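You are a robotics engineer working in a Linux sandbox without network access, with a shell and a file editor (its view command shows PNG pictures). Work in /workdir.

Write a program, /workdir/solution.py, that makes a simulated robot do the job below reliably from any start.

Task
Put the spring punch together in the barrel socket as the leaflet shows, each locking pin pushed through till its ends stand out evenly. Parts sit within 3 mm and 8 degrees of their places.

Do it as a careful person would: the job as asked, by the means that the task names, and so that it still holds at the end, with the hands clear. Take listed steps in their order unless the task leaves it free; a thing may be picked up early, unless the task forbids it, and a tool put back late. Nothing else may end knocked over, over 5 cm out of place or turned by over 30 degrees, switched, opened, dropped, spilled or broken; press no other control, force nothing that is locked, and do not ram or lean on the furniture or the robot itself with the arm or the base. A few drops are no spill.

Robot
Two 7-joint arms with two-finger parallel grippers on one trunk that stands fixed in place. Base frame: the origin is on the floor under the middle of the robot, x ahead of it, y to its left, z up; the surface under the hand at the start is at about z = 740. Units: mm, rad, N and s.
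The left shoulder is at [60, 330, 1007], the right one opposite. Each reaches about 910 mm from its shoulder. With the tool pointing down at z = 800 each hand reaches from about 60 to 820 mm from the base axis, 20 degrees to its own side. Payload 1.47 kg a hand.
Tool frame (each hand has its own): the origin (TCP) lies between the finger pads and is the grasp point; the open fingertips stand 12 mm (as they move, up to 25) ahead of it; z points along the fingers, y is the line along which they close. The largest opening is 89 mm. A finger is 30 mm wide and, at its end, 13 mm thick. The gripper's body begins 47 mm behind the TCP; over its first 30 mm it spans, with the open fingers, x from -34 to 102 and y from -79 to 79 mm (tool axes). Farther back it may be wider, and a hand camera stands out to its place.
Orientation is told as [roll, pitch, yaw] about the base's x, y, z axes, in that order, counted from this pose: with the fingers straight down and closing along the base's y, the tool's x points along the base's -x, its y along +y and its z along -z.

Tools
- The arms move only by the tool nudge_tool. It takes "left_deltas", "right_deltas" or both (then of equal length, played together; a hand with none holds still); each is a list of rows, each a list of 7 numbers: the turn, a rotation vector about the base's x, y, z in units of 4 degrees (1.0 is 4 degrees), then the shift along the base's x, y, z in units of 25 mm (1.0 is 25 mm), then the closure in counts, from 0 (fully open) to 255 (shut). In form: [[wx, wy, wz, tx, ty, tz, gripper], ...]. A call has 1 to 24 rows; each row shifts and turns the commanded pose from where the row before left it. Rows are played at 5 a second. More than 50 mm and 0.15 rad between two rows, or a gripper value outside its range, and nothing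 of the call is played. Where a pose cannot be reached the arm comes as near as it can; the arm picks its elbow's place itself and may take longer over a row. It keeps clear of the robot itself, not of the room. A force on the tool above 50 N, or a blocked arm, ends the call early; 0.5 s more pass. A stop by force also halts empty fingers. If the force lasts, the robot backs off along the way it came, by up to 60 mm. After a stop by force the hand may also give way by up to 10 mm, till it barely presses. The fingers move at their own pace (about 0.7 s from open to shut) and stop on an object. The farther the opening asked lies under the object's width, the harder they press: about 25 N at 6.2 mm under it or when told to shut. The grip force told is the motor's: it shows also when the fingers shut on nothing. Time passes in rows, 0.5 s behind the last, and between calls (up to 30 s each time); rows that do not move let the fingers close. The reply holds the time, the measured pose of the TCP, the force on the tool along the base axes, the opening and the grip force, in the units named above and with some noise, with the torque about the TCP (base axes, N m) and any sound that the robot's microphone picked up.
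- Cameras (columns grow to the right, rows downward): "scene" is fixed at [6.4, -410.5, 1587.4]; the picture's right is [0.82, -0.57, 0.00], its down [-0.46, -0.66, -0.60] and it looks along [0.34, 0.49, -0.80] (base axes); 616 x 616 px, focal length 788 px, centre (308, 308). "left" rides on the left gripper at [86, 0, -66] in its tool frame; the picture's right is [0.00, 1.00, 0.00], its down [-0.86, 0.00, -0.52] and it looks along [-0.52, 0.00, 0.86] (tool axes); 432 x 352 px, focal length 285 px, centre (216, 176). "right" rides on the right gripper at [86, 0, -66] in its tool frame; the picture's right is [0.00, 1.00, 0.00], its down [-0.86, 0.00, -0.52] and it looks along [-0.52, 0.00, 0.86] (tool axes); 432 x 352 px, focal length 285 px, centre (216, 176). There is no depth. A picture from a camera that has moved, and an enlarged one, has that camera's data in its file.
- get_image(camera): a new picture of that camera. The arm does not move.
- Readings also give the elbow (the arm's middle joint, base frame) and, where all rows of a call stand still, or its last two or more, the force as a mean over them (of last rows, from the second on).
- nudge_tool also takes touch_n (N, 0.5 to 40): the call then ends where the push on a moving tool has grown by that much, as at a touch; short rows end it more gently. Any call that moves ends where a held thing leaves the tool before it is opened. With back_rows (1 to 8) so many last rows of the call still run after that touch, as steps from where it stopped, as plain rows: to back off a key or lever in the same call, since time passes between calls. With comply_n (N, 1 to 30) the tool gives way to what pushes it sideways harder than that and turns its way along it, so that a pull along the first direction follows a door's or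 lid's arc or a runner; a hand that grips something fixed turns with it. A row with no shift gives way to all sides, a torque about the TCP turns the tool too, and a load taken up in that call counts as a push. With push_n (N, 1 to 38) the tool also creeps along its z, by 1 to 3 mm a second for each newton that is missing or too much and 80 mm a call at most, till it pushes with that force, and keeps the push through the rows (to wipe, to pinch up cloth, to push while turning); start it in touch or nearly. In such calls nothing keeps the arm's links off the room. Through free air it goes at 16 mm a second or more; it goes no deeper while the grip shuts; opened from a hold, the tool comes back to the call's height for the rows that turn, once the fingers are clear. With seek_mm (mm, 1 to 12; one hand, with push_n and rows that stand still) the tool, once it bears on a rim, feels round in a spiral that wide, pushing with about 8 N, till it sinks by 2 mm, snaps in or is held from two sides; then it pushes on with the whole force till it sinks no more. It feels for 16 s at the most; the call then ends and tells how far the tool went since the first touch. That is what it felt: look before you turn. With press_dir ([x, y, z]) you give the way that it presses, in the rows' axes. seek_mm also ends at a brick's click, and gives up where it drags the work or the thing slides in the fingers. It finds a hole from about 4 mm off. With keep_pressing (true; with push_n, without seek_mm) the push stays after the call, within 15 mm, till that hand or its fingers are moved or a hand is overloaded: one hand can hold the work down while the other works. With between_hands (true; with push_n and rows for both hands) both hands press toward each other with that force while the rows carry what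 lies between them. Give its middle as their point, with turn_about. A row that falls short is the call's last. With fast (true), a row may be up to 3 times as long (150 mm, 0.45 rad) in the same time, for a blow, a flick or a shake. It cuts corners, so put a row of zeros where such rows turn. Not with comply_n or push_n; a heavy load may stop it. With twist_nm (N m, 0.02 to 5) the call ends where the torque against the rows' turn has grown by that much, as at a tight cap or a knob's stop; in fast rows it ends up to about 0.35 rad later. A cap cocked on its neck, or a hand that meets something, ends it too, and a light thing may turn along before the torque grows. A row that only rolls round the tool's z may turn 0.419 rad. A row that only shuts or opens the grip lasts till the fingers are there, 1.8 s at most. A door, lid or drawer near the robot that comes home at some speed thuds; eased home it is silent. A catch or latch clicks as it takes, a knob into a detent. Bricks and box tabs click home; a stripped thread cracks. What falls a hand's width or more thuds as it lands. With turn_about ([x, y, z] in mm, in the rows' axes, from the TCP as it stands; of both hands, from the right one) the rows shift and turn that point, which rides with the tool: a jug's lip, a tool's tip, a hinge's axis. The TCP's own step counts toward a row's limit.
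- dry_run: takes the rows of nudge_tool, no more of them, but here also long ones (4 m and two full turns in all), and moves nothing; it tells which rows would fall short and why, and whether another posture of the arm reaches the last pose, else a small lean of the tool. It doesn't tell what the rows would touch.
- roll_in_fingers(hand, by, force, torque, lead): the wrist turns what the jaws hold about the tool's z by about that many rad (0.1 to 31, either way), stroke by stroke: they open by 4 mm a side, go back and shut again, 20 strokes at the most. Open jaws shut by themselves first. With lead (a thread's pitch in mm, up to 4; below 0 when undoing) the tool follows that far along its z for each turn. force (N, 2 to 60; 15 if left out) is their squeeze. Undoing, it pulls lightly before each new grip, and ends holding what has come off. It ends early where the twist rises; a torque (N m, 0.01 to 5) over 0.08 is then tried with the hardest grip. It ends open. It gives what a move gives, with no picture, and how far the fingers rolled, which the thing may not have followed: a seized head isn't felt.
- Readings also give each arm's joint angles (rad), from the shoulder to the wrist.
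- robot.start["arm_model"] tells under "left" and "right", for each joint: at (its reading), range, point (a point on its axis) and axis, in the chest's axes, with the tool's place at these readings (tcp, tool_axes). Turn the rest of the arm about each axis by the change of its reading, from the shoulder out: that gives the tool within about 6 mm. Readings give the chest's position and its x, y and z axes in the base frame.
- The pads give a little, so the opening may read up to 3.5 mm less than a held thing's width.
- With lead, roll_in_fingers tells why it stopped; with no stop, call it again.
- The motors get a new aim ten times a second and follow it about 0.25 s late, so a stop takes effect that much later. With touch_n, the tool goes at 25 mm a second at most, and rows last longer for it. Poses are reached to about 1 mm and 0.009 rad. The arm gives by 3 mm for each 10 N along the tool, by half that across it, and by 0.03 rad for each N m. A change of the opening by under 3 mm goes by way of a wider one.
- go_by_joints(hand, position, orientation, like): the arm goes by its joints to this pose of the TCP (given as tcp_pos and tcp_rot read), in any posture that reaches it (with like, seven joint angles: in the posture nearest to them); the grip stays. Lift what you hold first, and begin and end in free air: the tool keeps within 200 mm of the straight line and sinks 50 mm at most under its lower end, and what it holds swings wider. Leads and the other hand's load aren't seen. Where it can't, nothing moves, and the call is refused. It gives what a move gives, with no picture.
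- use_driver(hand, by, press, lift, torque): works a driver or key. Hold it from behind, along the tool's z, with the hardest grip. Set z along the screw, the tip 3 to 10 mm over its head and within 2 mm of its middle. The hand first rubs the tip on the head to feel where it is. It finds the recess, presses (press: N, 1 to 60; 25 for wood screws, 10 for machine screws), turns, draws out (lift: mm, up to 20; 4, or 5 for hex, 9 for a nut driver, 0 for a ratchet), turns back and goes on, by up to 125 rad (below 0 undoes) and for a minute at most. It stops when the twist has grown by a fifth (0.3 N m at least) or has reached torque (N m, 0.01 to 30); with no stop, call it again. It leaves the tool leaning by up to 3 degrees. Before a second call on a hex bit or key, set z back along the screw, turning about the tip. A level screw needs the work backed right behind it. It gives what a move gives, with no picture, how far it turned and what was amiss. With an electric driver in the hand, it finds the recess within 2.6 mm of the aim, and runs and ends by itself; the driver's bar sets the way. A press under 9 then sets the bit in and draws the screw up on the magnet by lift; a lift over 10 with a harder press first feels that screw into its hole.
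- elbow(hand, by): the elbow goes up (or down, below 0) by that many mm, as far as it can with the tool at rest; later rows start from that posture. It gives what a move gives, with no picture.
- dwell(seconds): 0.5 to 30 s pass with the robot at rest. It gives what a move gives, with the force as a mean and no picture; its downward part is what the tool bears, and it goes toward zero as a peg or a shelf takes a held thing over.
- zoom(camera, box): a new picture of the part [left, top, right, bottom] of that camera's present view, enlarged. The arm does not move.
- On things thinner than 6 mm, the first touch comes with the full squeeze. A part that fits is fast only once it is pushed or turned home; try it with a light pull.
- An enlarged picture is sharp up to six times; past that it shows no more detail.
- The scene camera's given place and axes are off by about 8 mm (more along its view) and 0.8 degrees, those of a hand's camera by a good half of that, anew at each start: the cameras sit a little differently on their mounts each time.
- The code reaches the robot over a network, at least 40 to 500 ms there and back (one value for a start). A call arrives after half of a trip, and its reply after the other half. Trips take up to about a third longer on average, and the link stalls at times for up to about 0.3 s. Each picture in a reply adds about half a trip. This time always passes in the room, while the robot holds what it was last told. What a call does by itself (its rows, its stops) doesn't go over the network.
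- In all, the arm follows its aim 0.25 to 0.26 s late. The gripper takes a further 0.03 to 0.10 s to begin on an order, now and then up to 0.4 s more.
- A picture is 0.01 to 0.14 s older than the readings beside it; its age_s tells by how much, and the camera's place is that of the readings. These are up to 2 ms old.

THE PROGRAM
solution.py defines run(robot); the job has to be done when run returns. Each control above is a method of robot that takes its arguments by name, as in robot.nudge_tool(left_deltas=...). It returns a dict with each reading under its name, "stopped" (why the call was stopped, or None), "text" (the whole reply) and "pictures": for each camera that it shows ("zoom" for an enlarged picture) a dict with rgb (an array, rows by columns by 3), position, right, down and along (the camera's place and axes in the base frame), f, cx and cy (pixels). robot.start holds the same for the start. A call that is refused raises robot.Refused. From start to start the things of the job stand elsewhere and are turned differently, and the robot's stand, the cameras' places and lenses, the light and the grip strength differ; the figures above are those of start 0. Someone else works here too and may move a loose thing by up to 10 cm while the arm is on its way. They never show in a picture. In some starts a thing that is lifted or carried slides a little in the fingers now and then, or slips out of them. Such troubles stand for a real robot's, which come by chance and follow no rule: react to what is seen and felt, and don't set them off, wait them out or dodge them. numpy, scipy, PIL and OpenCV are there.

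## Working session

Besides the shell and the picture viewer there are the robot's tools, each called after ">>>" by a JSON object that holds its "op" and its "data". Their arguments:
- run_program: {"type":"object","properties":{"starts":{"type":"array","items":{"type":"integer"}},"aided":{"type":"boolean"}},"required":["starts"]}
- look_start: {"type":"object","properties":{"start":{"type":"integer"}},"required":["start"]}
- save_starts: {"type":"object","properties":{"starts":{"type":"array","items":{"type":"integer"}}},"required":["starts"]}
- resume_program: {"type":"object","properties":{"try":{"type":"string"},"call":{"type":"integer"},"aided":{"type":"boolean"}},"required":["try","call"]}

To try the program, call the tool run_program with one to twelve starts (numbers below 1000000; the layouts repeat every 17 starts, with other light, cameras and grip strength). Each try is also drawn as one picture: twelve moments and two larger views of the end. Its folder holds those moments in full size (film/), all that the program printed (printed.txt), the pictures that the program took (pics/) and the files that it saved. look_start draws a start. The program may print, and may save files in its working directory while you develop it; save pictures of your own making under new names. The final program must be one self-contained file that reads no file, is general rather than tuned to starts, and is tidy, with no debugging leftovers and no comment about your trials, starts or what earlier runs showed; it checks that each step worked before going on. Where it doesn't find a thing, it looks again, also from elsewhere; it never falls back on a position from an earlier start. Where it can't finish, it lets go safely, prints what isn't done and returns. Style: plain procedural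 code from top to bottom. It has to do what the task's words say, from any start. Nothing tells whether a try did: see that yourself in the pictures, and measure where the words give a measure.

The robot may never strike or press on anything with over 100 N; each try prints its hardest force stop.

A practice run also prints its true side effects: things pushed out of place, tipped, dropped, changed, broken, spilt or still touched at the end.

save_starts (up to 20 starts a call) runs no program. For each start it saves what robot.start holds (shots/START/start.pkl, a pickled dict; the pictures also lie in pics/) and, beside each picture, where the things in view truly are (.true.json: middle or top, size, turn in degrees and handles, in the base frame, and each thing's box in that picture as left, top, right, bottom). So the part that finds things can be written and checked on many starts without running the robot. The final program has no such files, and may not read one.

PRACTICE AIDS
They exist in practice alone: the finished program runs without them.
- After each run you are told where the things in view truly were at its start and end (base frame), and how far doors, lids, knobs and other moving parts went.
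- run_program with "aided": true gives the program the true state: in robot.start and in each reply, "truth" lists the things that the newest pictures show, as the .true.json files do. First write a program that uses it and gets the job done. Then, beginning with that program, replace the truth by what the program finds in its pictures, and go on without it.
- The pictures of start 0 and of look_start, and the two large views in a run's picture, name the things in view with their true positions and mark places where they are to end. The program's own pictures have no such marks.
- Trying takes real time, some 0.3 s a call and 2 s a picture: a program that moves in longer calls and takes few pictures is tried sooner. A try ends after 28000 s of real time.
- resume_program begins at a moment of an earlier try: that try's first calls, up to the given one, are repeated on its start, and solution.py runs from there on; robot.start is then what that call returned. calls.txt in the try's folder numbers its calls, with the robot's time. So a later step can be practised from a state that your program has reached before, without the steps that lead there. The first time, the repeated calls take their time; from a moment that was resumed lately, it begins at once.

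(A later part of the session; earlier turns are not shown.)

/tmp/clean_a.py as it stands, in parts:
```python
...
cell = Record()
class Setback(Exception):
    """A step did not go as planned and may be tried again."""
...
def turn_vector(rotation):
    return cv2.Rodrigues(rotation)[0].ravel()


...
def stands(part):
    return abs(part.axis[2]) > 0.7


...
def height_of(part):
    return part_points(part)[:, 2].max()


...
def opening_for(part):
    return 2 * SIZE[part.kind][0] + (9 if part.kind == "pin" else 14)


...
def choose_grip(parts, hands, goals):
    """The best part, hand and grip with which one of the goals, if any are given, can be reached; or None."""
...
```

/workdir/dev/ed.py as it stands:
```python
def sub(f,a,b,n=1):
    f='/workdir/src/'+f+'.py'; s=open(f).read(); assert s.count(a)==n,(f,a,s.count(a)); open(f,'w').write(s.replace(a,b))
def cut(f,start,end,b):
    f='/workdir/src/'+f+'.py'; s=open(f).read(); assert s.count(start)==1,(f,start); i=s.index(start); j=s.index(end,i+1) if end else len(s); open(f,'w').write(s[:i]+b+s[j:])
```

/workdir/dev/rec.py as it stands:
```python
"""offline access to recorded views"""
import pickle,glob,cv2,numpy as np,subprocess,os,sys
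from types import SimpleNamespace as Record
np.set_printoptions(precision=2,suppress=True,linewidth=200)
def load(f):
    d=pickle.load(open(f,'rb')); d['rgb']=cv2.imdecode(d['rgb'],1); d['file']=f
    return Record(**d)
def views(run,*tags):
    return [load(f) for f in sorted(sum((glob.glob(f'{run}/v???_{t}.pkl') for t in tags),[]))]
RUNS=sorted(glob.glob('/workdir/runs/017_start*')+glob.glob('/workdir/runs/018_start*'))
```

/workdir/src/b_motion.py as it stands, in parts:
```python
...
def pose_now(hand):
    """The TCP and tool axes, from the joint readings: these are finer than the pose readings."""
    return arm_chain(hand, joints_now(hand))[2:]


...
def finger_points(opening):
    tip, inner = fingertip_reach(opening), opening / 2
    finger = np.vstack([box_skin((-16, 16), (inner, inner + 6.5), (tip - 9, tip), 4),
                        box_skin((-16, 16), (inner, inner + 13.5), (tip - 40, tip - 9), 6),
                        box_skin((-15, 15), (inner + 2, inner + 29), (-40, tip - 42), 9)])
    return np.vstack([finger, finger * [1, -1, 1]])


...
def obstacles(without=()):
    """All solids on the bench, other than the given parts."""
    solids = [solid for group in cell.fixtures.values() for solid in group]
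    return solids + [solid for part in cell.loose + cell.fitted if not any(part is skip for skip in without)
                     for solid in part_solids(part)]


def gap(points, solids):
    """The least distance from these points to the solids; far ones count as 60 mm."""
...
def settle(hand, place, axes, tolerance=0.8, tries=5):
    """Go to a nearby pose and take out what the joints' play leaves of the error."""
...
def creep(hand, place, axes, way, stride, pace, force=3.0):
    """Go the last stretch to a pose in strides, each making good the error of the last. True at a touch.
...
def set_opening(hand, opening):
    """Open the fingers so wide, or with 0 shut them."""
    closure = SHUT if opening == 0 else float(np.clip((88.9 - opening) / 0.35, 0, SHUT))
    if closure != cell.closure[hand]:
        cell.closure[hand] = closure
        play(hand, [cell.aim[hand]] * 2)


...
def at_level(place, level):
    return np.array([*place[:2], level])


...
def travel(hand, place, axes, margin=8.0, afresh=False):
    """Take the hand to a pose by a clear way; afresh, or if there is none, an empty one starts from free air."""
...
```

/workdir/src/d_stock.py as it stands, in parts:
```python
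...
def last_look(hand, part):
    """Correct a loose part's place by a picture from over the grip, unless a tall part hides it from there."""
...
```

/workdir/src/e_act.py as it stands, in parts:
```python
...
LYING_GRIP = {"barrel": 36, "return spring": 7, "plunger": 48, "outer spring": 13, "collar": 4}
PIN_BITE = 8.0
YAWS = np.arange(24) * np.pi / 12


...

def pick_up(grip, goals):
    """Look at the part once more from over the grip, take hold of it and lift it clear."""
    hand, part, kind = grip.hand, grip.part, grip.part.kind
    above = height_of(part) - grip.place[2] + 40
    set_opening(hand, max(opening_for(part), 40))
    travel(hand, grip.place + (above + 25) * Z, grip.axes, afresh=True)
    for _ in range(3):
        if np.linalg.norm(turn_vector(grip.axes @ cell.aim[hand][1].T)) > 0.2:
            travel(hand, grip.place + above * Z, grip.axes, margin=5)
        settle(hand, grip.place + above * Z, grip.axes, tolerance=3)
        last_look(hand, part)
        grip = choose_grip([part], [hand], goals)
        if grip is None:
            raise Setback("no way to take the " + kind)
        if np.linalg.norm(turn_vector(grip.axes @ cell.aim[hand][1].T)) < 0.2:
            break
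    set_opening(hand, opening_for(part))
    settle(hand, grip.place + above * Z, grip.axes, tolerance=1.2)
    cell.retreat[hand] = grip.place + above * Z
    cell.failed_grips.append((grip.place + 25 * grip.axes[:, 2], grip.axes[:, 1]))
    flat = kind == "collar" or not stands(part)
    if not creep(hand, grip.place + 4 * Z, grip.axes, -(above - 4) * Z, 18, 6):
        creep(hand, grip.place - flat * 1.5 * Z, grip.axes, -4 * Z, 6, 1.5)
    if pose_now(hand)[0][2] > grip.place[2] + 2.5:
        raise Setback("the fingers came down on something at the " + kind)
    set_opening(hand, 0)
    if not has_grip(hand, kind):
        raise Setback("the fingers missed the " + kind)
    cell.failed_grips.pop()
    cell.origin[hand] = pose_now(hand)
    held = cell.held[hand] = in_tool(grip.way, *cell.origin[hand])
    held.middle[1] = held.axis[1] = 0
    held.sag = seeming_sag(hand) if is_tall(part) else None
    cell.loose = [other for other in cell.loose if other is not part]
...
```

```bash
cd /workdir && cat > dev/elb.py <<'E'
import glob,sys,numpy as np
rows=[]
for f in sorted(glob.glob('/workdir/runs/%s/joints.txt'%sys.argv[1])):
    for l in open(f):
        p=l.split(); v=np.array(p[3:],float).reshape(2,10)
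        for k,s in ((0,1),(1,-1)):
            rows.append((f.split('/')[-2],int(p[0]),p[2],k,v[k,:7],v[k,7:]*[1,s,1]))
E=np.array([r[5] for r in rows])
print(len(E),'elbow pct', np.percentile(E,[0,0.1,1,10,50,90,99,99.9,100],axis=0).round())
# outboard-behind measure: horizontal displacement of the elbow from the shoulder along the direction to a thing behind/outside
d=(E[:,:2]-[60,330])@np.array([-0.33,0.94])
seen=set()
for i in np.argsort(-d)[:3000]:
    r=rows[i]; key=(r[0],r[3],r[1]//25)
    if key in seen: continue
    seen.add(key); print(r[0],r[1],'LR'[r[3]],r[5].round(),r[4].round(2),round(d[i]),'<'.join(x for x in r[2].split('<') if x not in('outer','play','wrapped'))[:60])
    if len(seen)>30: break
E
./py dev/elb.py '033_*'
```

```text
21568 elbow pct [[-1.320e+02  4.900e+01  1.067e+03]
 [-1.040e+02  8.600e+01  1.108e+03]
 [-7.800e+01  1.490e+02  1.166e+03]
 [ 1.000e+00  2.430e+02  1.268e+03]
 [ 1.300e+01  2.900e+02  1.297e+03]
 [ 1.520e+02  3.330e+02  1.302e+03]
 [ 2.710e+02  4.050e+02  1.306e+03]
 [ 3.100e+02  4.860e+02  1.307e+03]
 [ 3.170e+02  5.560e+02  1.309e+03]]
033_start228 954 R [  11.  556. 1194.] [ 1.31 -1.06 -0.15  2.88 -0.34  1.34 -1.44] 229 rest<clear_hands<persist<persist<run<run<<module><_run_code<
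033_start223 970 R [  19.  520. 1232.] [ 1.3  -0.88 -0.22  2.9  -0.19  1.12 -0.88] 193 travel<look<look_round<close_views<examine<take
033_start225 267 L [  52.  499. 1253.] [ 1.34 -0.74 -0.66  2.84 -0.52  0.99 -2.53] 161 set_opening<pick_up<take<fit_upright<do_step
033_start228 949 R [ -23.  469. 1258.] [ 1.03 -0.75 -0.02  2.72 -0.14  1.33 -0.64] 158 rest<take_view<look<look_round<close_views<examine<take
033_start224 4 R [  53.  495. 1251.] [ 1.31 -0.72 -0.73  2.12 -0.46  1.6  -2.43] 157 rise<park<clear_hands<persist<persist<run
033_start227 1 L [  75.  497. 1257.] [ 1.45 -0.71 -0.82  2.13 -0.5   1.55 -2.36] 152 rest<clear_hands<persist<persist<run<run<<module><_run_code
033_start228 1 L [  78.  495. 1256.] [ 1.44 -0.69 -0.84  2.17 -0.5   1.49 -2.36] 150 rest<clear_hands<persist<persist<run<run<<module><_run_code
033_start226 2 R [  64.  488. 1261.] [ 1.34 -0.66 -0.78  2.2  -0.45  1.46 -2.42] 147 rise<park<clear_hands<persist<persist<run
033_start223 3 R [  61.  486. 1260.] [ 1.34 -0.67 -0.76  2.13 -0.44  1.53 -2.42] 147 hop<park<clear_hands<persist<persist<run<run<<module>
033_start226 664 R [  59.  474. 1268.] [ 1.4  -0.66 -0.49  2.59 -0.53  1.12 -1.8 ] 136 rest<take_view<look<look_round<close_views<is_in_place<confi
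033_start226 687 R [  63.  476. 1266.] [ 1.42 -0.66 -0.5   2.6  -0.54  1.11 -1.79] 136 rest<take_view<look<look_round<close_views<is_in_place<confi
033_start225 562 R [ -85.  423. 1254.] [ 0.53 -0.77 -0.16  2.91 -0.12  1.   -1.1 ] 135 travel<look<look_round<close_views<examine<take
033_start225 856 R [ -84.  422. 1250.] [ 0.53 -0.78 -0.15  2.92 -0.13  1.   -1.09] 134 travel<look<look_round<close_views<examine<take
033_start223 766 R [  41.  461. 1276.] [ 1.33 -0.63 -0.24  2.9  -0.18  0.86 -1.11] 129 rest<take_view<look<look_round<close_views<examine<take
033_start226 63 R [ -69.  422. 1262.] [ 0.72 -0.73  0.3   2.94 -0.35  0.64  1.22] 129 travel<look<get_bearings<persist<persist
033_start230 64 R [ -69.  421. 1259.] [ 0.71 -0.74  0.31  2.95 -0.34  0.64  1.22] 128 rest<take_view<look<get_bearings<persist<persist
033_start230 103 L [  39.  458. 1274.] [ 1.17 -0.58 -0.61  2.72 -0.16  1.    1.26] 128 rest<take_view<look<look_round<close_views<examine<take
033_start222 467 R [  36.  458. 1277.] [ 1.25 -0.61 -0.36  2.6  -0.44  1.06 -1.87] 128 rest<take_view<look<look_round<close_views<is_in_place<confi
033_start230 670 R [  -9.  440. 1277.] [ 1.   -0.63 -0.07  2.83 -0.05  0.93 -0.6 ] 126 rest<take_view<look<look_round<close_views<examine<take
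033_start236 64 R [ -70.  417. 1258.] [ 0.71 -0.73  0.32  2.94 -0.34  0.64  1.23] 124 rest<take_view<look<get_bearings<persist<persist
033_start222 64 R [ -72.  415. 1260.] [ 0.7  -0.71  0.35  2.93 -0.33  0.63  1.24] 123 rest<take_view<look<get_bearings<persist<persist
033_start224 61 R [ -68.  415. 1261.] [ 0.7  -0.7   0.31  2.94 -0.37  0.62  1.25] 122 rest<take_view<look<get_bearings<persist<persist
033_start224 355 R [   4.  440. 1279.] [ 1.02 -0.59 -0.17  2.62 -0.31  1.01 -2.  ] 122 travel<look<look_round<close_views<is_in_place<do_step
033_start225 738 L [  12.  443. 1277.] [ 0.96 -0.56 -0.49  2.14 -0.25  1.5  -2.69] 122 rise<travel<pick_up<take<fit_upright<do_step
033_start236 1 R [  23.  446. 1279.] [ 1.09 -0.58 -0.43  2.12 -0.23  1.56 -2.41] 121 rest<clear_hands<persist<persist<run<run<<module><_run_code
033_start221 1036 R [ -47.  418. 1272.] [ 0.74 -0.66  0.08  2.85  0.06  0.94 -0.81] 118 travel<look<look_round<close_views<examine<take
033_start222 332 R [   3.  434. 1280.] [ 1.01 -0.58 -0.15  2.62 -0.3   1.   -1.99] 117 travel<look<look_round<close_views<is_in_place<do_step
033_start226 516 R [   2.  434. 1282.] [ 1.   -0.58 -0.15  2.61 -0.29  1.02 -2.  ] 117 rest<take_view<look<look_round<close_views<is_in_place<do_st
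033_start230 1140 R [  44.  447. 1281.] [ 1.25 -0.56 -0.44  2.56 -0.26  1.12 -2.14] 115 rest<take_view<look<look_round<find_pin<is_in_place<confirm
033_start230 1110 R [  48.  448. 1278.] [ 1.29 -0.56 -0.48  2.45 -0.26  1.21 -2.17] 115 travel<look<look_round<find_pin<is_in_place<confirm
033_start224 937 R [  82.  459. 1273.] [ 1.51 -0.58 -0.66  2.48 -0.38  1.16 -1.29] 114 travel<look<look_round<close_views<is_in_place<confirm
```

```bash
cd /workdir && cat dev/where.py dev/bm.py dev/surveys.py dev/show.py; cat both.sh py; grep -n "stock\|SETBACK\|DROP" runs/033_start223/log.txt | sed -n 1,70p | cut -c1-190
```

```text
"""where.py kind run firstview... : crops of the overview pictures round the true place of a part"""
from off import *
g=program(*'a_head b_motion c_cam d_fit d_stock'.split())
kind=sys.argv[1]; ims=[]
for spec in sys.argv[2:]:
    run,n=spec.split(':'); n=int(n); run=glob.glob('/workdir/runs/*start'+run)[-1]
    V=[v for v in views(run,'overview') if n-12<int(os.path.basename(v.file)[1:4])<=n]
    T=[t for t in truths(V) if NAMES.get(t['name'])==kind]
    print(spec,[(t['centre'],t['tilt'],t['yaw']) for t in T])
    if not T: continue
    c=np.array(T[0]['centre'],float)
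    V=sorted(V,key=lambda v:np.linalg.norm(g['project'](v,c)-v.centre))[:8:2]
    for v in V:
        p=g['project'](v,c); im=cv2.getRectSubPix(v.rgb,(110,110),tuple(map(float,p)))
        im=cv2.resize(im,None,fx=4,fy=4,interpolation=cv2.INTER_CUBIC); cv2.putText(im,spec,(3,14),0,.5,(255,255,0),1); ims.append(im)
sheet(ims,4,'/workdir/pics/where.png')
"""take_stock on recorded surveys: ./py dev/bm.py part-of-2 [start:view ...]; prints error/score of each part"""
from surveys import *
FALL='170:57 170:73 170:89 171:59 173:56 178:55 178:71 179:57 179:73 180:55 180:71 174:55 174:71 175:81 175:97 177:80 177:96 176:66 184:71 182:69 182:85 182:101 178:129 178:147 173:82 179:119 173:123'.split()
def firsts(): 
    o=[]
    for run in sorted(glob.glob('/workdir/runs/02[1-3]_*')):
        s=surveys(run)
        if len(s)>1 and s[1][1]==12: o.append('%s:%d'%(run.split('start')[1],s[0][0]))
    return o
def load_case(g,spec):
    s,n=spec.split(':'); run=[r for r in sorted(glob.glob('/workdir/runs/02[1-3]_*start'+s))][-1]
    return setup(g,run,int(n))
def one(spec):
    g=program(*ALL); cell=g['cell']; V=load_case(g,spec); tr=truths(V); t0=time.process_time()
    S={}; inner=g['find_part']
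    def fp(V,k):
        p=inner(V,k); S[id(p)]=p and g['seen'](p,V)
        if p is None: S.setdefault('none',[]).append(k)
        return p
    g['find_part']=fp; g['take_stock'](V)
    o=''; bad=bool(S.get('none'))
    for p in cell.loose:
        e,t=versus(p,tr); e=np.linalg.norm(e); w=not e<7; bad|=w
        o+=' %s%s %.0f/%.2f'%('!'*w,p.kind[:3],e,S[id(p)])
        if w: o+=str(p.middle.round())+'t%.0f'%np.degrees(np.arccos(abs(p.axis[2])))+(str(t['centre'])+'t%s'%t['tilt'] if t else '')
    print('BAD' if bad else 'ok ',spec,o,S.get('none',''),'%.0fs'%(time.process_time()-t0),flush=True)
if __name__=='__main__':
    L=sys.argv[2:]; L=FALL if L==['fall'] else firsts() if L==['first'] else L
    k=int(sys.argv[1])
    for spec in (L if k<0 else L[k::2]): one(spec)
"""recorded surveys: helpers"""
from off import *
import re,time
ALL='a_head b_motion c_cam d_fit d_stock e_act f_fit g_run'.split()
def surveys(run):
    """(last view number, count) of each take_stock of a run"""
    return [(int(m[0]),int(m[1])) for m in re.findall(r'v(\d+)\]\s+stock done \w+ (\d+)',open(run+'/log.txt').read())]
def setup(g,run,n,count=12):
    fs=[f for f in sorted(glob.glob(run+'/v???_overview.pkl')) if int(os.path.basename(f)[1:4])<=n][-count:]
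    V=[load(f) for f in fs]; cell=g['cell']
    ds=[pickle.load(open(f,'rb')) for f in sorted(glob.glob(run+'/cell_*.pkl'),key=lambda f:int(f.split('_')[-1][:-4]))]
    d=next(d for d in ds if d['loose']); vars(cell).update(d); cell.missed=[]; cell.loose=[]
    cell.fixtures={k:v for k,v in cell.fixtures.items() if k in('robot','socket','unseen','behind')}
    cell.fitted=[Record(**p) for p in V[-1].fitted]; cell.corner=V[-1].corner
    return V
def R(s): return glob.glob('/workdir/runs/*start%s'%s)[-1]
"""show.py out cols scale gamma pkl..."""
import sys,pickle,cv2,numpy as np
from PIL import Image, ImageDraw
out=sys.argv[1]; cols=int(sys.argv[2]); sc=float(sys.argv[3]); g=float(sys.argv[4]); fs=sys.argv[5:]
ims=[]
for f in fs:
    d=pickle.load(open(f,'rb')); im=d['rgb'] if d['rgb'].ndim==3 else cv2.imdecode(d['rgb'],1)
    im=((im/255.)**g*255).astype(np.uint8)
    i=Image.fromarray(im); i=i.resize((int(i.width*sc),int(i.height*sc)),Image.LANCZOS)
    ImageDraw.Draw(i).text((3,3),f.split('/')[-2][4:]+' '+f.split('/')[-1][:-4],fill=(255,255,0)); ims.append(i)
w=max(i.width for i in ims); h=max(i.height for i in ims)
W=Image.new('RGB',(w*cols,h*((len(ims)+cols-1)//cols)))
for k,i in enumerate(ims): W.paste(i,((k%cols)*w,(k//cols)*h))
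W.save(out); print(W.size)
#!/bin/bash
s=$1; shift
./py $s 0 "$@" > /tmp/o0.txt 2>&1 & ./py $s 1 "$@" > /tmp/o1.txt 2>&1; wait; cat /tmp/o0.txt /tmp/o1.txt | sort -k2,2
#!/bin/bash
OMP_NUM_THREADS=1 OPENBLAS_NUM_THREADS=1 PYTHONPATH=$PYTHONPATH:/workdir/dev timeout ${T:-560} python3 "$@"
5:[45 t76 v12]    stock barrel at [ 225.2 -137.   752.5] err [ 9.2 -3.  -0.5] tilt 90/90 yaw err 179.9 0.36
6:[45 t76 v12]    stock plunger at [346.2  41.  816. ] err [-4.8 -4.   0. ] tilt 0/0 0.70
7:[45 t76 v12]    stock collar at [ 491.9 -135.2  744. ] err [10.9 -7.2 -3. ] tilt 0/15 0.63
8:[45 t76 v12]    stock outer spring at [432.5 -96.  759. ] err [ 6.5 -6.   0. ] tilt 0/0 0.21
9:[45 t76 v12]    stock pin at [255.5  35.9 743. ] err [-6.5 -2.1  0. ] tilt 90/0 yaw err -0.7 0.67
10:[45 t76 v12]    stock pin at [ 471.3 -120.8  743. ] err [-5.7 -5.8  0. ] tilt 90/11 yaw err 0.1 0.23
11:[45 t76 v12]    stock return spring at [380.7  86.4 768. ] err [-5.3 -4.6  0. ] tilt 0/0 0.46
12:[45 t76 v12]   stock done True 12 ['robot', 'behind', 'socket', 'unseen', 'leaflet', 'rest', 'stand'] cpu 80
16:[101 t213 v29]    stock barrel at [ 215.3 -134.7  752.5] err [-0.7 -0.7 -0.5] tilt 90/90 yaw err -179.1 0.48
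17:[101 t213 v29]    stock plunger at [350.4  44.3 816. ] err [-0.6 -0.7  0. ] tilt 0/0 0.70
18:[101 t213 v29]    stock collar at [ 482.1 -128.3  744. ] err [ 1.1 -0.3 -3. ] tilt 0/15 0.60
19:[101 t213 v29]    stock outer spring at [427.  -90.8 759. ] err [ 1.  -0.8  0. ] tilt 0/0 0.31
20:[101 t213 v29]    stock pin at [260.7  37.2 743. ] err [-1.3 -0.8  0. ] tilt 90/0 yaw err -0.2 0.72
21:[101 t213 v29]    stock pin at [ 476.4 -114.7  743. ] err [-0.6  0.3  0. ] tilt 90/11 yaw err -0.5 0.59
22:[101 t213 v29]    stock return spring at [385.7  90.1 768. ] err [-0.3 -0.9  0. ] tilt 0/0 0.53
23:[101 t213 v29]   stock done True 12 ['robot', 'behind', 'socket', 'unseen', 'leaflet', 'rest', 'stand'] cpu 135
53:[263 t574 v52]    DROP return spring [352.   -7.9 933. ]
54:[264 t577 v52] SETBACK dropped on purpose: return spring | play < travel < go_before < fit_upright < do_step
58:[314 t662 v65]    stock plunger at [350.8  43.9 816. ] err [-0.2 -1.1  0. ] tilt 0/0 0.70
59:[314 t662 v65]    stock collar at [ 481.8 -128.5  744. ] err [ 0.8 -0.5 -3. ] tilt 0/15 0.69
60:[314 t662 v65]    stock outer spring at [426.9 -89.9 759. ] err [0.9 0.1 0. ] tilt 0/0 0.24
61:[314 t662 v65]    stock pin at [261.3  37.1 743. ] err [-0.7 -0.9  0. ] tilt 90/0 yaw err -0.1 0.72
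62:[314 t662 v65]    stock pin at [ 476.4 -114.9  743. ] err [-0.6  0.1  0. ] tilt 90/11 yaw err -0.6 0.62
63:[314 t662 v65]    stock return spring at [382.3 -85.3 745. ] err [ 0.3 -0.3  0. ] tilt 90/90 yaw err -0.0 0.33
64:[314 t662 v65]   stock done True 12 ['robot', 'behind', 'socket', 'unseen', 'leaflet', 'rest', 'stand'] cpu 225
93:[562 t1140 v92] SETBACK the outer spring is not where it seemed to be | examine < take < fit_upright < do_step
96:[617 t1239 v107]    stock collar at [ 481.8 -128.3  744. ] err [ 0.8 -0.3 -3. ] tilt 0/15 0.68
97:[617 t1239 v107]    stock outer spring NONE None
98:[617 t1239 v107]    stock pin at [ 476.5 -114.8  743. ] err [-0.5  0.2  0. ] tilt 90/11 yaw err 0.6 0.62
99:[617 t1239 v107]   stock done False 12 ['robot', 'behind', 'socket', 'unseen', 'leaflet', 'rest', 'stand'] cpu 277
100:[659 t1339 v119]    stock collar at [ 481.8 -128.2  744. ] err [ 0.8 -0.2 -3. ] tilt 0/15 0.68
101:[659 t1339 v119]    stock outer spring NONE None
102:[659 t1339 v119]    stock pin at [ 476.4 -114.7  743. ] err [-0.6  0.3  0. ] tilt 90/11 yaw err -0.4 0.69
103:[659 t1339 v119]   stock done False 24 ['robot', 'behind', 'socket', 'unseen', 'leaflet', 'rest', 'stand'] cpu 332
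104:[659 t1339 v119] SETBACK the outer spring is not to be seen | take < fit_upright < do_step
107:[714 t1463 v134]    stock collar at [ 481.8 -128.5  744. ] err [ 0.8 -0.5 -3. ] tilt 0/15 0.71
108:[714 t1463 v134]    stock outer spring NONE None
109:[714 t1463 v134]    stock pin at [ 475.8 -114.7  743. ] err [-1.2  0.3  0. ] tilt 90/11 yaw err -0.0 0.57
110:[714 t1463 v134]   stock done False 12 ['robot', 'behind', 'socket', 'unseen', 'leaflet', 'rest', 'stand'] cpu 370
111:[756 t1564 v146]    stock collar at [ 482.  -128.4  744. ] err [ 1.  -0.4 -3. ] tilt 0/15 0.71
112:[756 t1564 v146]    stock outer spring at [ 187.8 -109.7  758.9] err [-243.2  -20.7    6.9] tilt 88/90 yaw err -116.5 0.18
113:[756 t1564 v146]    stock pin at [ 476.4 -114.9  743. ] err [-0.6  0.1  0. ] tilt 90/11 yaw err 0.2 0.69
114:[756 t1564 v146]   stock done True 24 ['robot', 'behind', 'socket', 'unseen', 'leaflet', 'rest', 'stand'] cpu 429
116:[767 t1616 v149] SETBACK the outer spring is not where it seemed to be | examine < take < fit_upright < do_step
119:[822 t1713 v164]    stock collar at [ 482.  -128.2  744. ] err [ 1.  -0.2 -3. ] tilt 0/15 0.68
120:[822 t1713 v164]    stock outer spring NONE None
121:[822 t1713 v164]    stock pin at [ 476.5 -114.5  743. ] err [-0.5  0.5  0. ] tilt 90/11 yaw err 0.5 0.61
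122:[822 t1713 v164]   stock done False 12 ['robot', 'behind', 'socket', 'unseen', 'leaflet', 'rest', 'stand'] cpu 477
123:[864 t1811 v176]    stock collar at [ 481.9 -128.3  744. ] err [ 0.9 -0.3 -3. ] tilt 0/15 0.69
124:[864 t1811 v176]    stock outer spring NONE None
125:[864 t1811 v176]    stock pin at [ 476.6 -114.6  743. ] err [-0.4  0.4  0. ] tilt 90/11 yaw err 0.5 0.63
126:[864 t1811 v176]   stock done False 24 ['robot', 'behind', 'socket', 'unseen', 'leaflet', 'rest', 'stand'] cpu 534
127:[864 t1811 v176] SETBACK the outer spring is not to be seen | take < fit_upright < do_step
130:[919 t1937 v191]    stock collar at [ 482.1 -128.   744. ] err [ 1.1 -0.  -3. ] tilt 0/15 0.67
131:[919 t1937 v191]    stock outer spring NONE None
132:[919 t1937 v191]    stock pin at [ 476.7 -114.4  743. ] err [-0.3  0.6  0. ] tilt 90/11 yaw err -1.0 0.62
133:[919 t1937 v191]   stock done False 12 ['robot', 'behind', 'socket', 'unseen', 'leaflet', 'rest', 'stand'] cpu 581
134:[961 t2036 v203]    stock collar at [ 482.  -127.9  744. ] err [ 1.   0.1 -3. ] tilt 0/15 0.69
135:[961 t2036 v203]    stock outer spring at [ 189.2 -165.4  761.4] err [-241.8  -76.4    9.4] tilt 88/90 yaw err -119.3 0.17
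136:[961 t2036 v203]    stock pin at [ 476.6 -114.5  743. ] err [-0.4  0.5  0. ] tilt 90/11 yaw err -0.7 0.68
137:[961 t2036 v203]   stock done True 24 ['robot', 'behind', 'socket', 'unseen', 'leaflet', 'rest', 'stand'] cpu 640
139:[972 t2088 v206] SETBACK the outer spring is not where it seemed to be | examine < take < fit_upright < do_step
142:[1027 t2186 v221]    stock collar at [ 482.2 -128.   744. ] err [ 1.2 -0.  -3. ] tilt 0/15 0.62
143:[1027 t2186 v221]    stock outer spring NONE None
144:[1027 t2186 v221]    stock pin at [ 477.3 -114.7  743. ] err [0.3 0.3 0. ] tilt 90/11 yaw err -0.3 0.62
145:[1027 t2186 v221]   stock done False 12 ['robot', 'behind', 'socket', 'unseen', 'leaflet', 'rest', 'stand'] cpu 686
146:[1069 t2284 v233]    stock collar at [ 482.1 -128.2  744. ] err [ 1.1 -0.2 -3. ] tilt 0/15 0.64
147:[1069 t2284 v233]    stock outer spring NONE None
148:[1069 t2284 v233]    stock pin at [ 476.7 -114.7  743. ] err [-0.3  0.3  0. ] tilt 90/11 yaw err 0.4 0.68
149:[1069 t2284 v233]   stock done False 24 ['robot', 'behind', 'socket', 'unseen', 'leaflet', 'rest', 'stand'] cpu 749
```

```bash
cd /workdir && sed -n 64,76p runs/033_start223/log.txt | cut -c1-200; ./py - <<'E'
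import pickle,glob
for f in sorted(glob.glob('runs/033_start223/v0[67]?_*.pkl'))[4:14]:
    d=pickle.load(open(f,'rb'))
    print(f[-22:],d['call'],d['hand'],d['tcp'].round(),d['tool'][:,2].round(2),d['tool'][:,0].round(2),[(t['centre'],t['tilt'],t['yaw']) for t in d['truth'] if t['name']=='outer spring'])
E
awk '$1>=314 && $1<=345 {print $1,$2,substr($3,1,70)}' runs/033_start223/joints.txt; ./py dev/show.py pics/a.png 3 1 0.7 runs/033_start223/v06[6-9]_*.pkl runs/033_start223/v07[01]_*.pkl
```

```text
[314 t662 v65]   stock done True 12 ['robot', 'behind', 'socket', 'unseen', 'leaflet', 'rest', 'stand'] cpu 225
[323 t711 v68]    examine return spring at [382. -85. 745.] err [0. 0. 0.] tilt 90/90 yaw err -0.3 0.59
[332 t729 v69]    last look right return spring at [382.  -84.5 745. ] err [0.  0.5 0. ] tilt 90/90 yaw err 0.1 0.34
[340 t744 v69]    picked right return spring [-1.3  0.  33.1] [-39.9   0.  -41.1] yaw -77 w 9.2
[357 t773 v69]    lower_in True [ 317.8 -109.3  859. ] [ 316.8 -107.9  840.1]
[363 t784 v70]    bore light -1.32
[363 t784 v70]   in place True return spring at [ 317.5 -109.7  778. ] err [0.5 0.3 0. ] tilt 0/180 0.59 [0.59] off axis [0. 0. 0.]
[363 t784 v70] == do_step plunger  cpu 227
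[372 t802 v73]    examine plunger at [350.9  44.3 816. ] err [-0.1 -0.7  0. ] tilt 0/0 bore err -0.2 0.85
[382 t822 v74]    last look left plunger at [351.1  44.8 816. ] err [ 0.1 -0.2  0. ] tilt 0/0 bore err -0.2 0.85
[393 t839 v75]    sag -1.0 plunger at [351.3  44.7 816. ] err [ 0.3  0.7 -0. ] tilt 0/0 bore err -0.2
[396 t844 v76]    sag -1.0 plunger at [352.   42.7 872. ] err [-0.  -0.3  0. ] tilt 0/0 bore err -0.3
[396 t844 v76]    picked left plunger [ 0.3  0.  59.4] [ -0.    0.  -57.3] yaw 60 w 18.5
t223/v064_overview.pkl 311 right [ 249. -245. 1059.] [-0.35  0.38 -0.86] [-0.6   0.61  0.52] [([426.0, -90.0, 759.0], 0, -4.0)]
t223/v065_overview.pkl 314 right [ 248. -384. 1060.] [-0.35  0.38 -0.86] [-0.6   0.61  0.52] [([426.0, -90.0, 759.0], 0, -4.0)]
rt223/v066_examine.pkl 317 right [384. -86. 819.] [ 0.01 -0.   -1.  ] [0.6 0.8 0. ] [([426.0, -90.0, 759.0], 0, -4.0)]
rt223/v067_examine.pkl 320 right [367. -47. 888.] [ 0.01  0.   -1.  ] [-0.38  0.92 -0.  ] [([426.0, -90.0, 759.0], 0, -4.0)]
rt223/v068_examine.pkl 323 right [382. -84. 820.] [-0.    0.01 -1.  ] [-0.99  0.12  0.  ] [([426.0, -90.0, 759.0], 0, -4.0)]
t223/v069_lastlook.pkl 332 right [ 386. -109.  791.] [-0.16  0.7  -0.7 ] [-0.15  0.68  0.72] [([415.0, -98.0, 762.0], 45, -18.0)]
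223/v070_borelight.pkl 363 right [ 356. -109.  870.] [-0.52  0.   -0.86] [-0.86 -0.01  0.52] [([431.0, -89.0, 752.0], 90, -62.0)]
rt223/v071_examine.pkl 366 right [363.  50. 951.] [-0.17 -0.1  -0.98] [ 0.85  0.49 -0.19] [([431.0, -89.0, 752.0], 90, -62.0)]
rt223/v072_examine.pkl 369 right [351.  58. 950.] [ 0.   -0.19 -0.98] [-0.    0.98 -0.19] [([431.0, -89.0, 752.0], 90, -62.0)]
rt223/v073_examine.pkl 372 right [338.  51. 949.] [ 0.17 -0.1  -0.98] [-0.86  0.48 -0.19] [([431.0, -89.0, 752.0], 90, -62.0)]
315 nudge_tool play<play<travel<look<look_round<close_views<examine<outer<take
316 dwell rest<take_view<outer<look<look_round<close_views<examine<outer<take
318 nudge_tool play<play<travel<look<look_round<close_views<examine<outer<take
319 dwell rest<take_view<outer<look<look_round<close_views<examine<outer<take
321 nudge_tool play<play<travel<look<look_round<close_views<examine<outer<take
322 dwell rest<take_view<outer<look<look_round<close_views<examine<outer<take
324 nudge_tool play<play<set_opening<pick_up<outer<take<fit_upright<do_step<wrapped
325 nudge_tool play<play<rise<travel<pick_up<outer<take<fit_upright<do_step
326 go_by_joints hop<travel<pick_up<outer<take<fit_upright<do_step<wrapped<persist
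327 nudge_tool play<play<travel<pick_up<outer<take<fit_upright<do_step<wrapped
328 dwell rest<settle<pick_up<outer<take<fit_upright<do_step<wrapped<persist
329 nudge_tool play<play<slide<settle<pick_up<outer<take<fit_upright<do_step
330 dwell rest<settle<pick_up<outer<take<fit_upright<do_step<wrapped<persist
331 dwell rest<take_view<outer<last_look<outer<pick_up<outer<take<fit_upright
333 nudge_tool play<play<set_opening<pick_up<outer<take<fit_upright<do_step<wrapped
334 dwell rest<settle<pick_up<outer<take<fit_upright<do_step<wrapped<persist
335 nudge_tool play<play<slide<settle<pick_up<outer<take<fit_upright<do_step
336 dwell rest<settle<pick_up<outer<take<fit_upright<do_step<wrapped<persist
337 nudge_tool play<play<slide<<genexpr><creep<outer<pick_up<outer<take
338 nudge_tool play<play<slide<<genexpr><creep<outer<pick_up<outer<take
339 nudge_tool play<play<set_opening<pick_up<outer<take<fit_upright<do_step<wrapped
340 nudge_tool play<play<slide<pick_up<outer<take<fit_upright<do_step<wrapped
341 nudge_tool play<play<travel<go_before<fit_upright<do_step<wrapped<persist<persist
342 dwell rest<settle<go_before<fit_upright<do_step<wrapped<persist<persist<run
343 dwell rest<settle<lower_in<outer<fit_upright<do_step<wrapped<persist<persist
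344 nudge_tool play<play<slide<<genexpr><creep<outer<lower_in<outer<fit_upright
345 nudge_tool play<play<slide<<genexpr><creep<outer<lower_in<outer<fit_upright
(1296, 704)
```

View /workdir/pics/a.png

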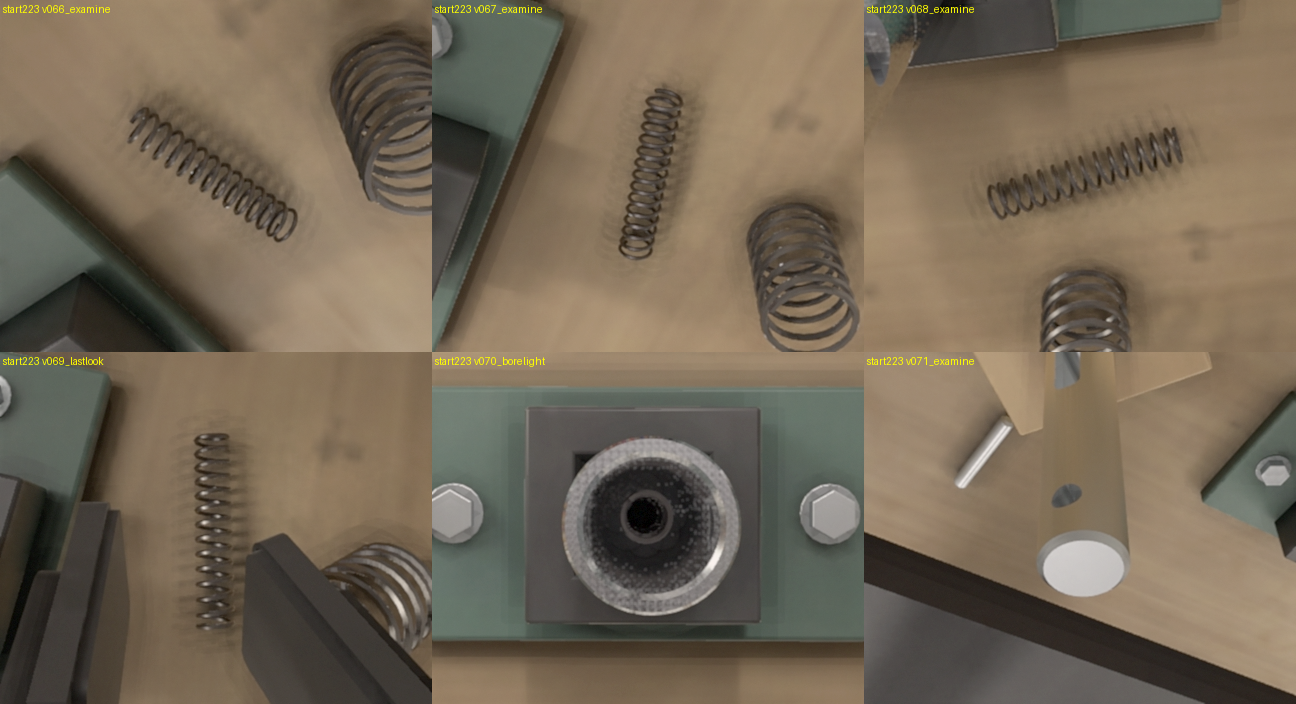

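```bash
cd /workdir && cp -r src /tmp/src_033 && ./py - <<'E'
from ed import *
sub('e_act','''def pick_up(grip, goals):
    """Look at the part once more from over the grip, take hold of it and lift it clear."""
    hand, part, kind = grip.hand, grip.part, grip.part.kind
    above = height_of(part) - grip.place[2] + 40
    set_opening(hand, max(opening_for(part), 40))
    travel(hand, grip.place + (above + 25) * Z, grip.axes, afresh=True)
    for _ in range(3):
        if np.linalg.norm(turn_vector(grip.axes @ cell.aim[hand][1].T)) > 0.2:
            travel(hand, grip.place + above * Z, grip.axes, margin=5)
        settle(hand, grip.place + above * Z, grip.axes, tolerance=3)
        last_look(hand, part)
        grip = choose_grip([part], [hand], goals)
        if grip is None:
            raise Setback("no way to take the " + kind)
        if np.linalg.norm(turn_vector(grip.axes @ cell.aim[hand][1].T)) < 0.2:
            break
    set_opening(hand, opening_for(part))
    settle(hand, grip.place + above * Z, grip.axes, tolerance=1.2)
    cell.retreat[hand] = grip.place + above * Z
    cell.failed_grips.append((grip.place + 25 * grip.axes[:, 2], grip.axes[:, 1]))
    flat = kind == "collar" or not stands(part)
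    if not creep(hand, grip.place + 4 * Z, grip.axes, -(above - 4) * Z, 18, 6):
        creep(hand, grip.place - flat * 1.5 * Z, grip.axes, -4 * Z, 6, 1.5)
    if pose_now(hand)[0][2] > grip.place[2] + 2.5:
        raise Setback("the fingers came down on something at the " + kind)
''','''def hovering(grip):
    """The TCP over a grip at which the fingers, opened for a look, clear the part and what stands near it."""
    fingers = finger_points(LOOK_OPENING) @ grip.axes.T
    for level in height_of(grip.part) + np.arange(40, 170, 10):
        if gap(at_level(grip.place, level) + fingers, obstacles([grip.part])) > 4:
            break
    return at_level(grip.place, level)


def approach(grip, goals):
    """Go over a grip and look at the part once more from there; gives the grip as it then is."""
    hand = grip.hand
    set_opening(hand, LOOK_OPENING)
    travel(hand, hovering(grip) + 25 * Z, grip.axes, afresh=True)
    for _ in range(3):
        settle(hand, hovering(grip), grip.axes, tolerance=3)
        last_look(hand, grip.part)
        last, grip = grip, choose_grip([grip.part], [hand], goals)
        if grip is None:
            raise Setback("no way to take the " + last.part.kind)
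        if np.linalg.norm(turn_vector(grip.axes @ last.axes.T)) < 0.2 and np.linalg.norm(grip.place - last.place) < 12:
            break
        travel(hand, hovering(grip), grip.axes, margin=5)
    return grip


def pick_up(grip, goals):
    """Take hold of a part and lift it clear."""
    grip = approach(grip, goals)
    hand, part, kind = grip.hand, grip.part, grip.part.kind
    cell.retreat[hand] = over = at_level(grip.place, cell.aim[hand][0][2])
    set_opening(hand, opening_for(part))
    settle(hand, over, grip.axes, tolerance=1.2)
    cell.failed_grips.append((grip.place + 25 * grip.axes[:, 2], grip.axes[:, 1]))
    flat = kind == "collar" or not stands(part)
    touched = (creep(hand, grip.place + 4 * Z, grip.axes, grip.place + 4 * Z - over, 18, 6)
               or creep(hand, grip.place - flat * 1.5 * Z, grip.axes, -4 * Z, 6, 1.5))
    if touched and pose_now(hand)[0][2] > grip.place[2] + 2.5:
        raise Setback("the fingers came down on something at the " + kind)
''')
sub('e_act','PIN_BITE = 8.0\n','PIN_BITE = 8.0\nLOOK_OPENING = 40\n')
E
cat dev/off.py dev/fake.py; grep -n "came down on something" runs/033_start228/log.txt; grep -B8 "came down on something" runs/033_start228/log.txt | cut -c1-200 | head -40
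```

```text
"""load the program's parts offline"""
import sys; sys.path.insert(0,'/workdir/dev')
from rec import *
def program(*parts):
    g={}
    for p in parts: exec(compile(open(f'/workdir/src/{p}.py').read(),f'/workdir/src/{p}.py','exec'),g)
    return g
from PIL import Image, ImageDraw
def overlay(g,view,outlines,scale=1,gamma=0.8,text=''):
    im=cv2.resize(((view.rgb/255.)**gamma*255).astype(np.uint8),None,fx=scale,fy=scale,interpolation=cv2.INTER_CUBIC)
    for o,col in zip(outlines,[(255,0,0),(0,255,0),(0,255,255),(255,0,255),(255,255,0)]*9):
        for e in o:
            for p in g['project'](view,e[1]):
                if np.all(np.abs(p)<3000): cv2.circle(im,(int(p[0]*scale*16-8),int(p[1]*scale*16-8)),14,col,-1,cv2.LINE_AA,4)
    cv2.putText(im,text or view.file[-38:-4],(3,12),0,0.4,(255,255,0),1)
    return im
def sheet(ims,cols,out='/tmp/a.png'):
    h=max(i.shape[0] for i in ims); w=max(i.shape[1] for i in ims)
    W=np.zeros((h*((len(ims)+cols-1)//cols),w*cols,3),np.uint8)
    for k,i in enumerate(ims): W[k//cols*h:k//cols*h+i.shape[0],k%cols*w:k%cols*w+i.shape[1]]=i
    Image.fromarray(W).save(out)
CALS=pickle.load(open('/workdir/dev/cals.pkl','rb')) if os.path.exists('/workdir/dev/cals.pkl') else {}
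def ready(g,V,cal=True):
    for v in V:
        run=os.path.dirname(v.file)
        v.place,v.axes=g['camera_pose'](v,CALS[run,v.hand][:6] if cal else np.zeros(6)); g['develop'](v)
    return V
def first_survey(run):
    return [v for v in views(run,'survey')][:8]
NAMES = {"drilled barrel": "barrel", "return spring": "return spring", "pointed plunger": "plunger","locking pin": "pin", "outer spring": "outer spring", "brass collar": "collar"}
def truths(V):
    tr={}
    for v in V:
        for t in v.truth: tr[t['name'],tuple(t['centre'])]=t
    return list(tr.values())
def versus(part,tr):
    c=[t for t in tr if NAMES.get(t['name'])==part.kind]
    if not c: return np.full(3,np.nan),None
    t=min(c,key=lambda t:np.linalg.norm(part.middle-t['centre']))
    return part.middle-t['centre'],t
"""kinematic stand-in of the robot for planner tests: ./py dev/fake.py layouts   (perception is stubbed by the truth)"""
import sys,pickle,json,glob,os,numpy as np,time,cv2
sys.path.insert(0,'/workdir/dev'); from lay import things
np.set_printoptions(precision=1,suppress=True,linewidth=200)
PARTS='a_head b_motion c_cam d_fit d_stock e_act f_fit g_run'.split()
NAMES = {"drilled barrel": "barrel", "return spring": "return spring", "pointed plunger": "plunger","locking pin": "pin", "outer spring": "outer spring", "brass collar": "collar"}
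def simulate(n,edit=None,verbose=False,prefit=0):
    os.chdir('/workdir'); G={}
    for p in PARTS: exec(compile(open(f'/workdir/src/{p}.py').read(),f'/workdir/src/{p}.py','exec'),G)
    g=type('g',(),{k:staticmethod(v) if callable(v) else v for k,v in G.items() if k[0]!='_'}); cell=G['cell']; Z=g.Z
    d=pickle.load(open(f'shots/{n}/start.pkl','rb')); d['arm_model']=eval(open('runs/002_start1/printed.txt').read().split('\n')[1])
    T=[t for t in things(n) if abs(t['centre'][1])<480]; W=[]
    for t in T:
        if t['name'] in NAMES:
            kind=NAMES[t['name']]; yaw,tilt=np.radians([t['yaw'],t['tilt']])
            axis=g.heading(yaw) if kind=='pin' else g.heading(yaw-np.pi/2)*np.sin(tilt)+Z*np.cos(tilt)
            if kind=='collar' and t['tilt']>8: axis=g.heading(np.radians(-68))*np.sin(tilt)+Z*np.cos(tilt)
            p=g.grounded.__call__ if 0 else g.new_part(kind,np.array(t['centre'],float),axis,g.heading(yaw) if kind in g.DRILLED and tilt<.5 else None)
            if not any(q.kind==kind and np.linalg.norm(q.middle-p.middle)<3 for q in W): W.append(p)
    c=np.array([t for t in T if t['name']=='pin rest'][0]['centre'],float); socket=np.array([c[0]-9.7,c[1]+150.4,740])
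    if edit: edit(g,W,socket)
    count=dict(calls=0,pics=0,nolook=0)
    class R:
        class Refused(Exception): pass
        start=d
        def __init__(s): s.r={k:v for k,v in d.items() if k!='pictures'}; s.r['text']=''; s.cmd={}; s.hold={}
        def pic(s,key):
            count['pics']+=1; return {'pictures':{key:dict(rgb=np.zeros((2,2,3),np.uint8),f=285,cx=216,cy=176)}}
        def get_image(s,camera): return s.pic(camera)
        def zoom(s,camera,box): assert 0<=box[0]<box[2]<=432 and 0<=box[1]<box[3]<=352,box; return s.pic('zoom')
        def dwell(s,seconds): s.r['time_s']+=seconds+.3; count['calls']+=1; return dict(s.r)
        def go_by_joints(s,hand,position,orientation,like):
            s.r[hand+'_joint angles']=like; s.cmd.pop(hand,None); s.r['time_s']+=3; count['calls']+=1; return dict(s.r)
        def nudge_tool(s,**kw):
            count['calls']+=1
            h='left' if 'left_deltas' in kw else 'right'; q=np.array(s.r[h+'_joint angles'])
            if h not in s.cmd: s.cmd[h]=G['arm_chain'](h,q)[2:]
            p,A=s.cmd[h]; stop=None
            for row in kw[h+'_deltas']:
                assert np.linalg.norm(row[:3])*np.radians(4)<=.15 and np.linalg.norm(row[3:6])<=2,row
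                if 'touch_n' in kw and h in s.hold and row[5]<0:
                    low=g.part_points(g.moved(s.hold[h][1],A,p))[:,2].min()
                    if low+row[5]*25<740: row=list(row); row[5]=(740-low)/25; stop='as much as was asked'
                p=p+np.array(row[3:6])*25; A=G['turn'](np.array(row[:3])*np.radians(4))@A
                q2=G['solve_arm'](h,p,A,q)
                if not G['within_limits'](h,q2,0): print('  FAKE: short',h,p,q2)
                if q2 is not None: q=q2
                s.r['time_s']+=.2
                if stop: break
            s.r['time_s']+=.9
            s.cmd[h]=(p,A); s.r[h+'_joint angles']=q.tolist(); w=max(0,88.9-.35*row[6])
            if row[6]<255:
                if h in s.hold:
                    t=s.hold.pop(h)[0]; u=g.grounded(t,8); t.middle,t.axis=u.middle,u.axis
                    if g.is_tall(t) and t.bore is None: t.bore=g.heading(1.)
            elif h not in s.hold and s.r[h+'_grip_width']>1:
                for t in sorted(W,key=lambda t:-g.SIZE[t.kind][0]):
                    k=g.in_tool(t,p,A)
                    if min(g.distance_to(so,np.array([[x,0,z] for x in(-15,-12,0,12) for z in (15,22,24)])).min() for so in g.part_solids(k))<1:
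                        s.hold[h]=(t,k); break
            if h in s.hold:
                t,k=s.hold[h]; w=2*g.SIZE[k.kind][0]; u=g.moved(k,A,p); t.middle,t.axis,t.bore=u.middle,u.axis,u.bore
            s.r[h+'_grip_width']=w; s.r['stopped']=stop
            return dict(s.r)
    def nearest(part): return min((q for q in W if q.kind==part.kind),key=lambda q:np.linalg.norm(q.middle-part.middle))
    def take_stock(views):
        cell.inland=np.maximum(0,np.arange(g.PLAN_SIZE[0])+cell.corner[0]-(socket[0]-105))[:,None]*np.ones(g.PLAN_SIZE[1])
        for t in T:
            c=np.array([*t['centre'][:2],740.]); a=g.heading(np.radians(t['yaw']))
            if t['name']=='pin rest': a=np.cross(Z,a); cell.fixtures['rest']=[g.block_on(c,a,g.REST),g.block_on(c,a,(72,18,24))]
            if t['name']=='plunger stand': cell.fixtures['stand']=[g.block_on(c,a,g.STAND),g.block_on(c+60*a,a,(56,64,50))]
            if t['name']=='leaflet':
                foot=c-96*np.cross(Z,a); up=134*np.cross(Z,a)+265*Z; axes=np.column_stack([a,np.cross(g.unit(up),a),g.unit(up)])
                cell.fixtures['leaflet']=[g.box(foot+up/2+40*axes[:,1],axes,(430,84,np.linalg.norm(up)+10))]
        cell.loose=[g.grounded(g.new_part(p.kind,p.middle.copy(),p.axis),3) for p in W if np.linalg.norm((p.middle-socket)[:2])>12]
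        if verbose: print('  views',len(views))
        return True
    def examine(part):
        if not part.examined:
            if len(G['close_views'](part))<3: print('  few views',part.kind)
            q=nearest(part); part.bore=q.bore if g.is_tall(part) else None; part.examined=True
    def is_in_place(part):
        q=nearest(part)
        if part.kind=='pin':
            if len(G['look_round'](g.on_axis(g.level_of(part)),95,[[g.tool_axes(cell.line+s)] for s in(-np.pi/2,np.pi/2)],190))<2: print('  few pin views')
            if np.linalg.norm((q.middle-socket)[:2])<14 and q.middle[2]>800 and abs(q.middle[2]-part.middle[2])<5:
                e=getattr(q,'e',3.); q.e=0; part.middle=g.on_axis(g.level_of(part))+e*g.Y; return True
            return False
        if part.kind!='return spring' and len(G['close_views'](part))<3: print('  few views fitted',part.kind)
        part.bore=q.bore
        return np.linalg.norm((q.middle-socket)[:2])<5
    def calibrate(views,give,reaches):
        if verbose or give==4 and len(views)<8: print('  cal views',len(views))
        return 1
    G.update(develop=lambda v:v,take_stock=take_stock,examine=examine,is_in_place=is_in_place,calibrate=calibrate,find_bench=lambda v:0,
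             find_fixture=lambda views,*a:(socket,g.Y),last_look=lambda h,p:G['take_view'](h,*g.aim_at(p)),seeming_sag=lambda h:0,
             bore_light=lambda:len(G['look_round'](g.on_axis(80),60,[[g.tool_axes(y,g.CAMERA_LEAN) for y in g.YAWS[::6]]],150)))
    def spy(name,f):
        inner=G[name]
        def outer(*a,**k): r=inner(*a,**k); f(r,*a); return r
        G[name]=outer
    spy('overview',lambda r,m:len(r)<12 and print('  overview',len(r)))
    if verbose: spy('pick_up',lambda r,grip,goals:print('  picked',grip.hand,grip.part.kind,cell.held[grip.hand].middle,cell.held[grip.hand].axis))
    spy('set_down',lambda r,*a:print('  set down',cell.loose[-1].kind,cell.loose[-1].middle-socket))
    inner_persist=G['persist']
    def persist(task,*a):
        def w(*a):
            try: task(*a)
            except g.Setback as e:
                import traceback; print('   ',' < '.join(f.name for f in traceback.extract_tb(e.__traceback__)[::-1]),[ (h,g.pose_now(h)[0],np.degrees(g.yaw_and_tilt(g.pose_now(h)[1])[0]).round(),np.array(g.joints_now(h))) for h in g.HANDS if not g.is_parked(h)]); raise
        return inner_persist(w,*a)
    G['persist']=persist
    t=time.time(); r=R(); print('#### layout',n); G['run'](r); print('  cpu',round(time.time()-t),'t',round(r.r['time_s']),count,flush=True)
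    return G
if __name__=='__main__':
    for n in map(int,sys.argv[1:]): simulate(n,verbose=len(sys.argv)==2)
117:[654 t917 v90] SETBACK the fingers came down on something at the plunger | pick_up < take < fit_upright < do_step
[588 t836 v85]    last look left return spring at [354.   92.9 813.7] err [ 0.  -0.1 -0.3] tilt 1/0 0.57
[597 t847 v85]    picked left return spring [-2.2  0.  35. ] [ 16.8   0.  -54.8] yaw -149 w 9.1
[622 t875 v85]    lower_in True [317.6 -59.7 859. ] [317.4 -59.7 828. ]
[628 t885 v86]    bore light -1.33
[628 t885 v86]   in place True return spring at [317.5 -59.8 778. ] err [-0.5  0.2  0. ] tilt 0/0 0.52 [0.52] off axis [0. 0. 0.]
[628 t885 v86] == do_step plunger  cpu 205
[637 t896 v89]    examine plunger at [379.  107.3 816. ] err [-1.  -0.7  0. ] tilt 0/0 bore err 2.3 0.74
[646 t908 v90]    last look left plunger at [379.2 107.1 816. ] err [-0.8 -0.9  0. ] tilt 0/0 bore err 2.3 0.83
[654 t917 v90] SETBACK the fingers came down on something at the plunger | pick_up < take < fit_upright < do_step
```

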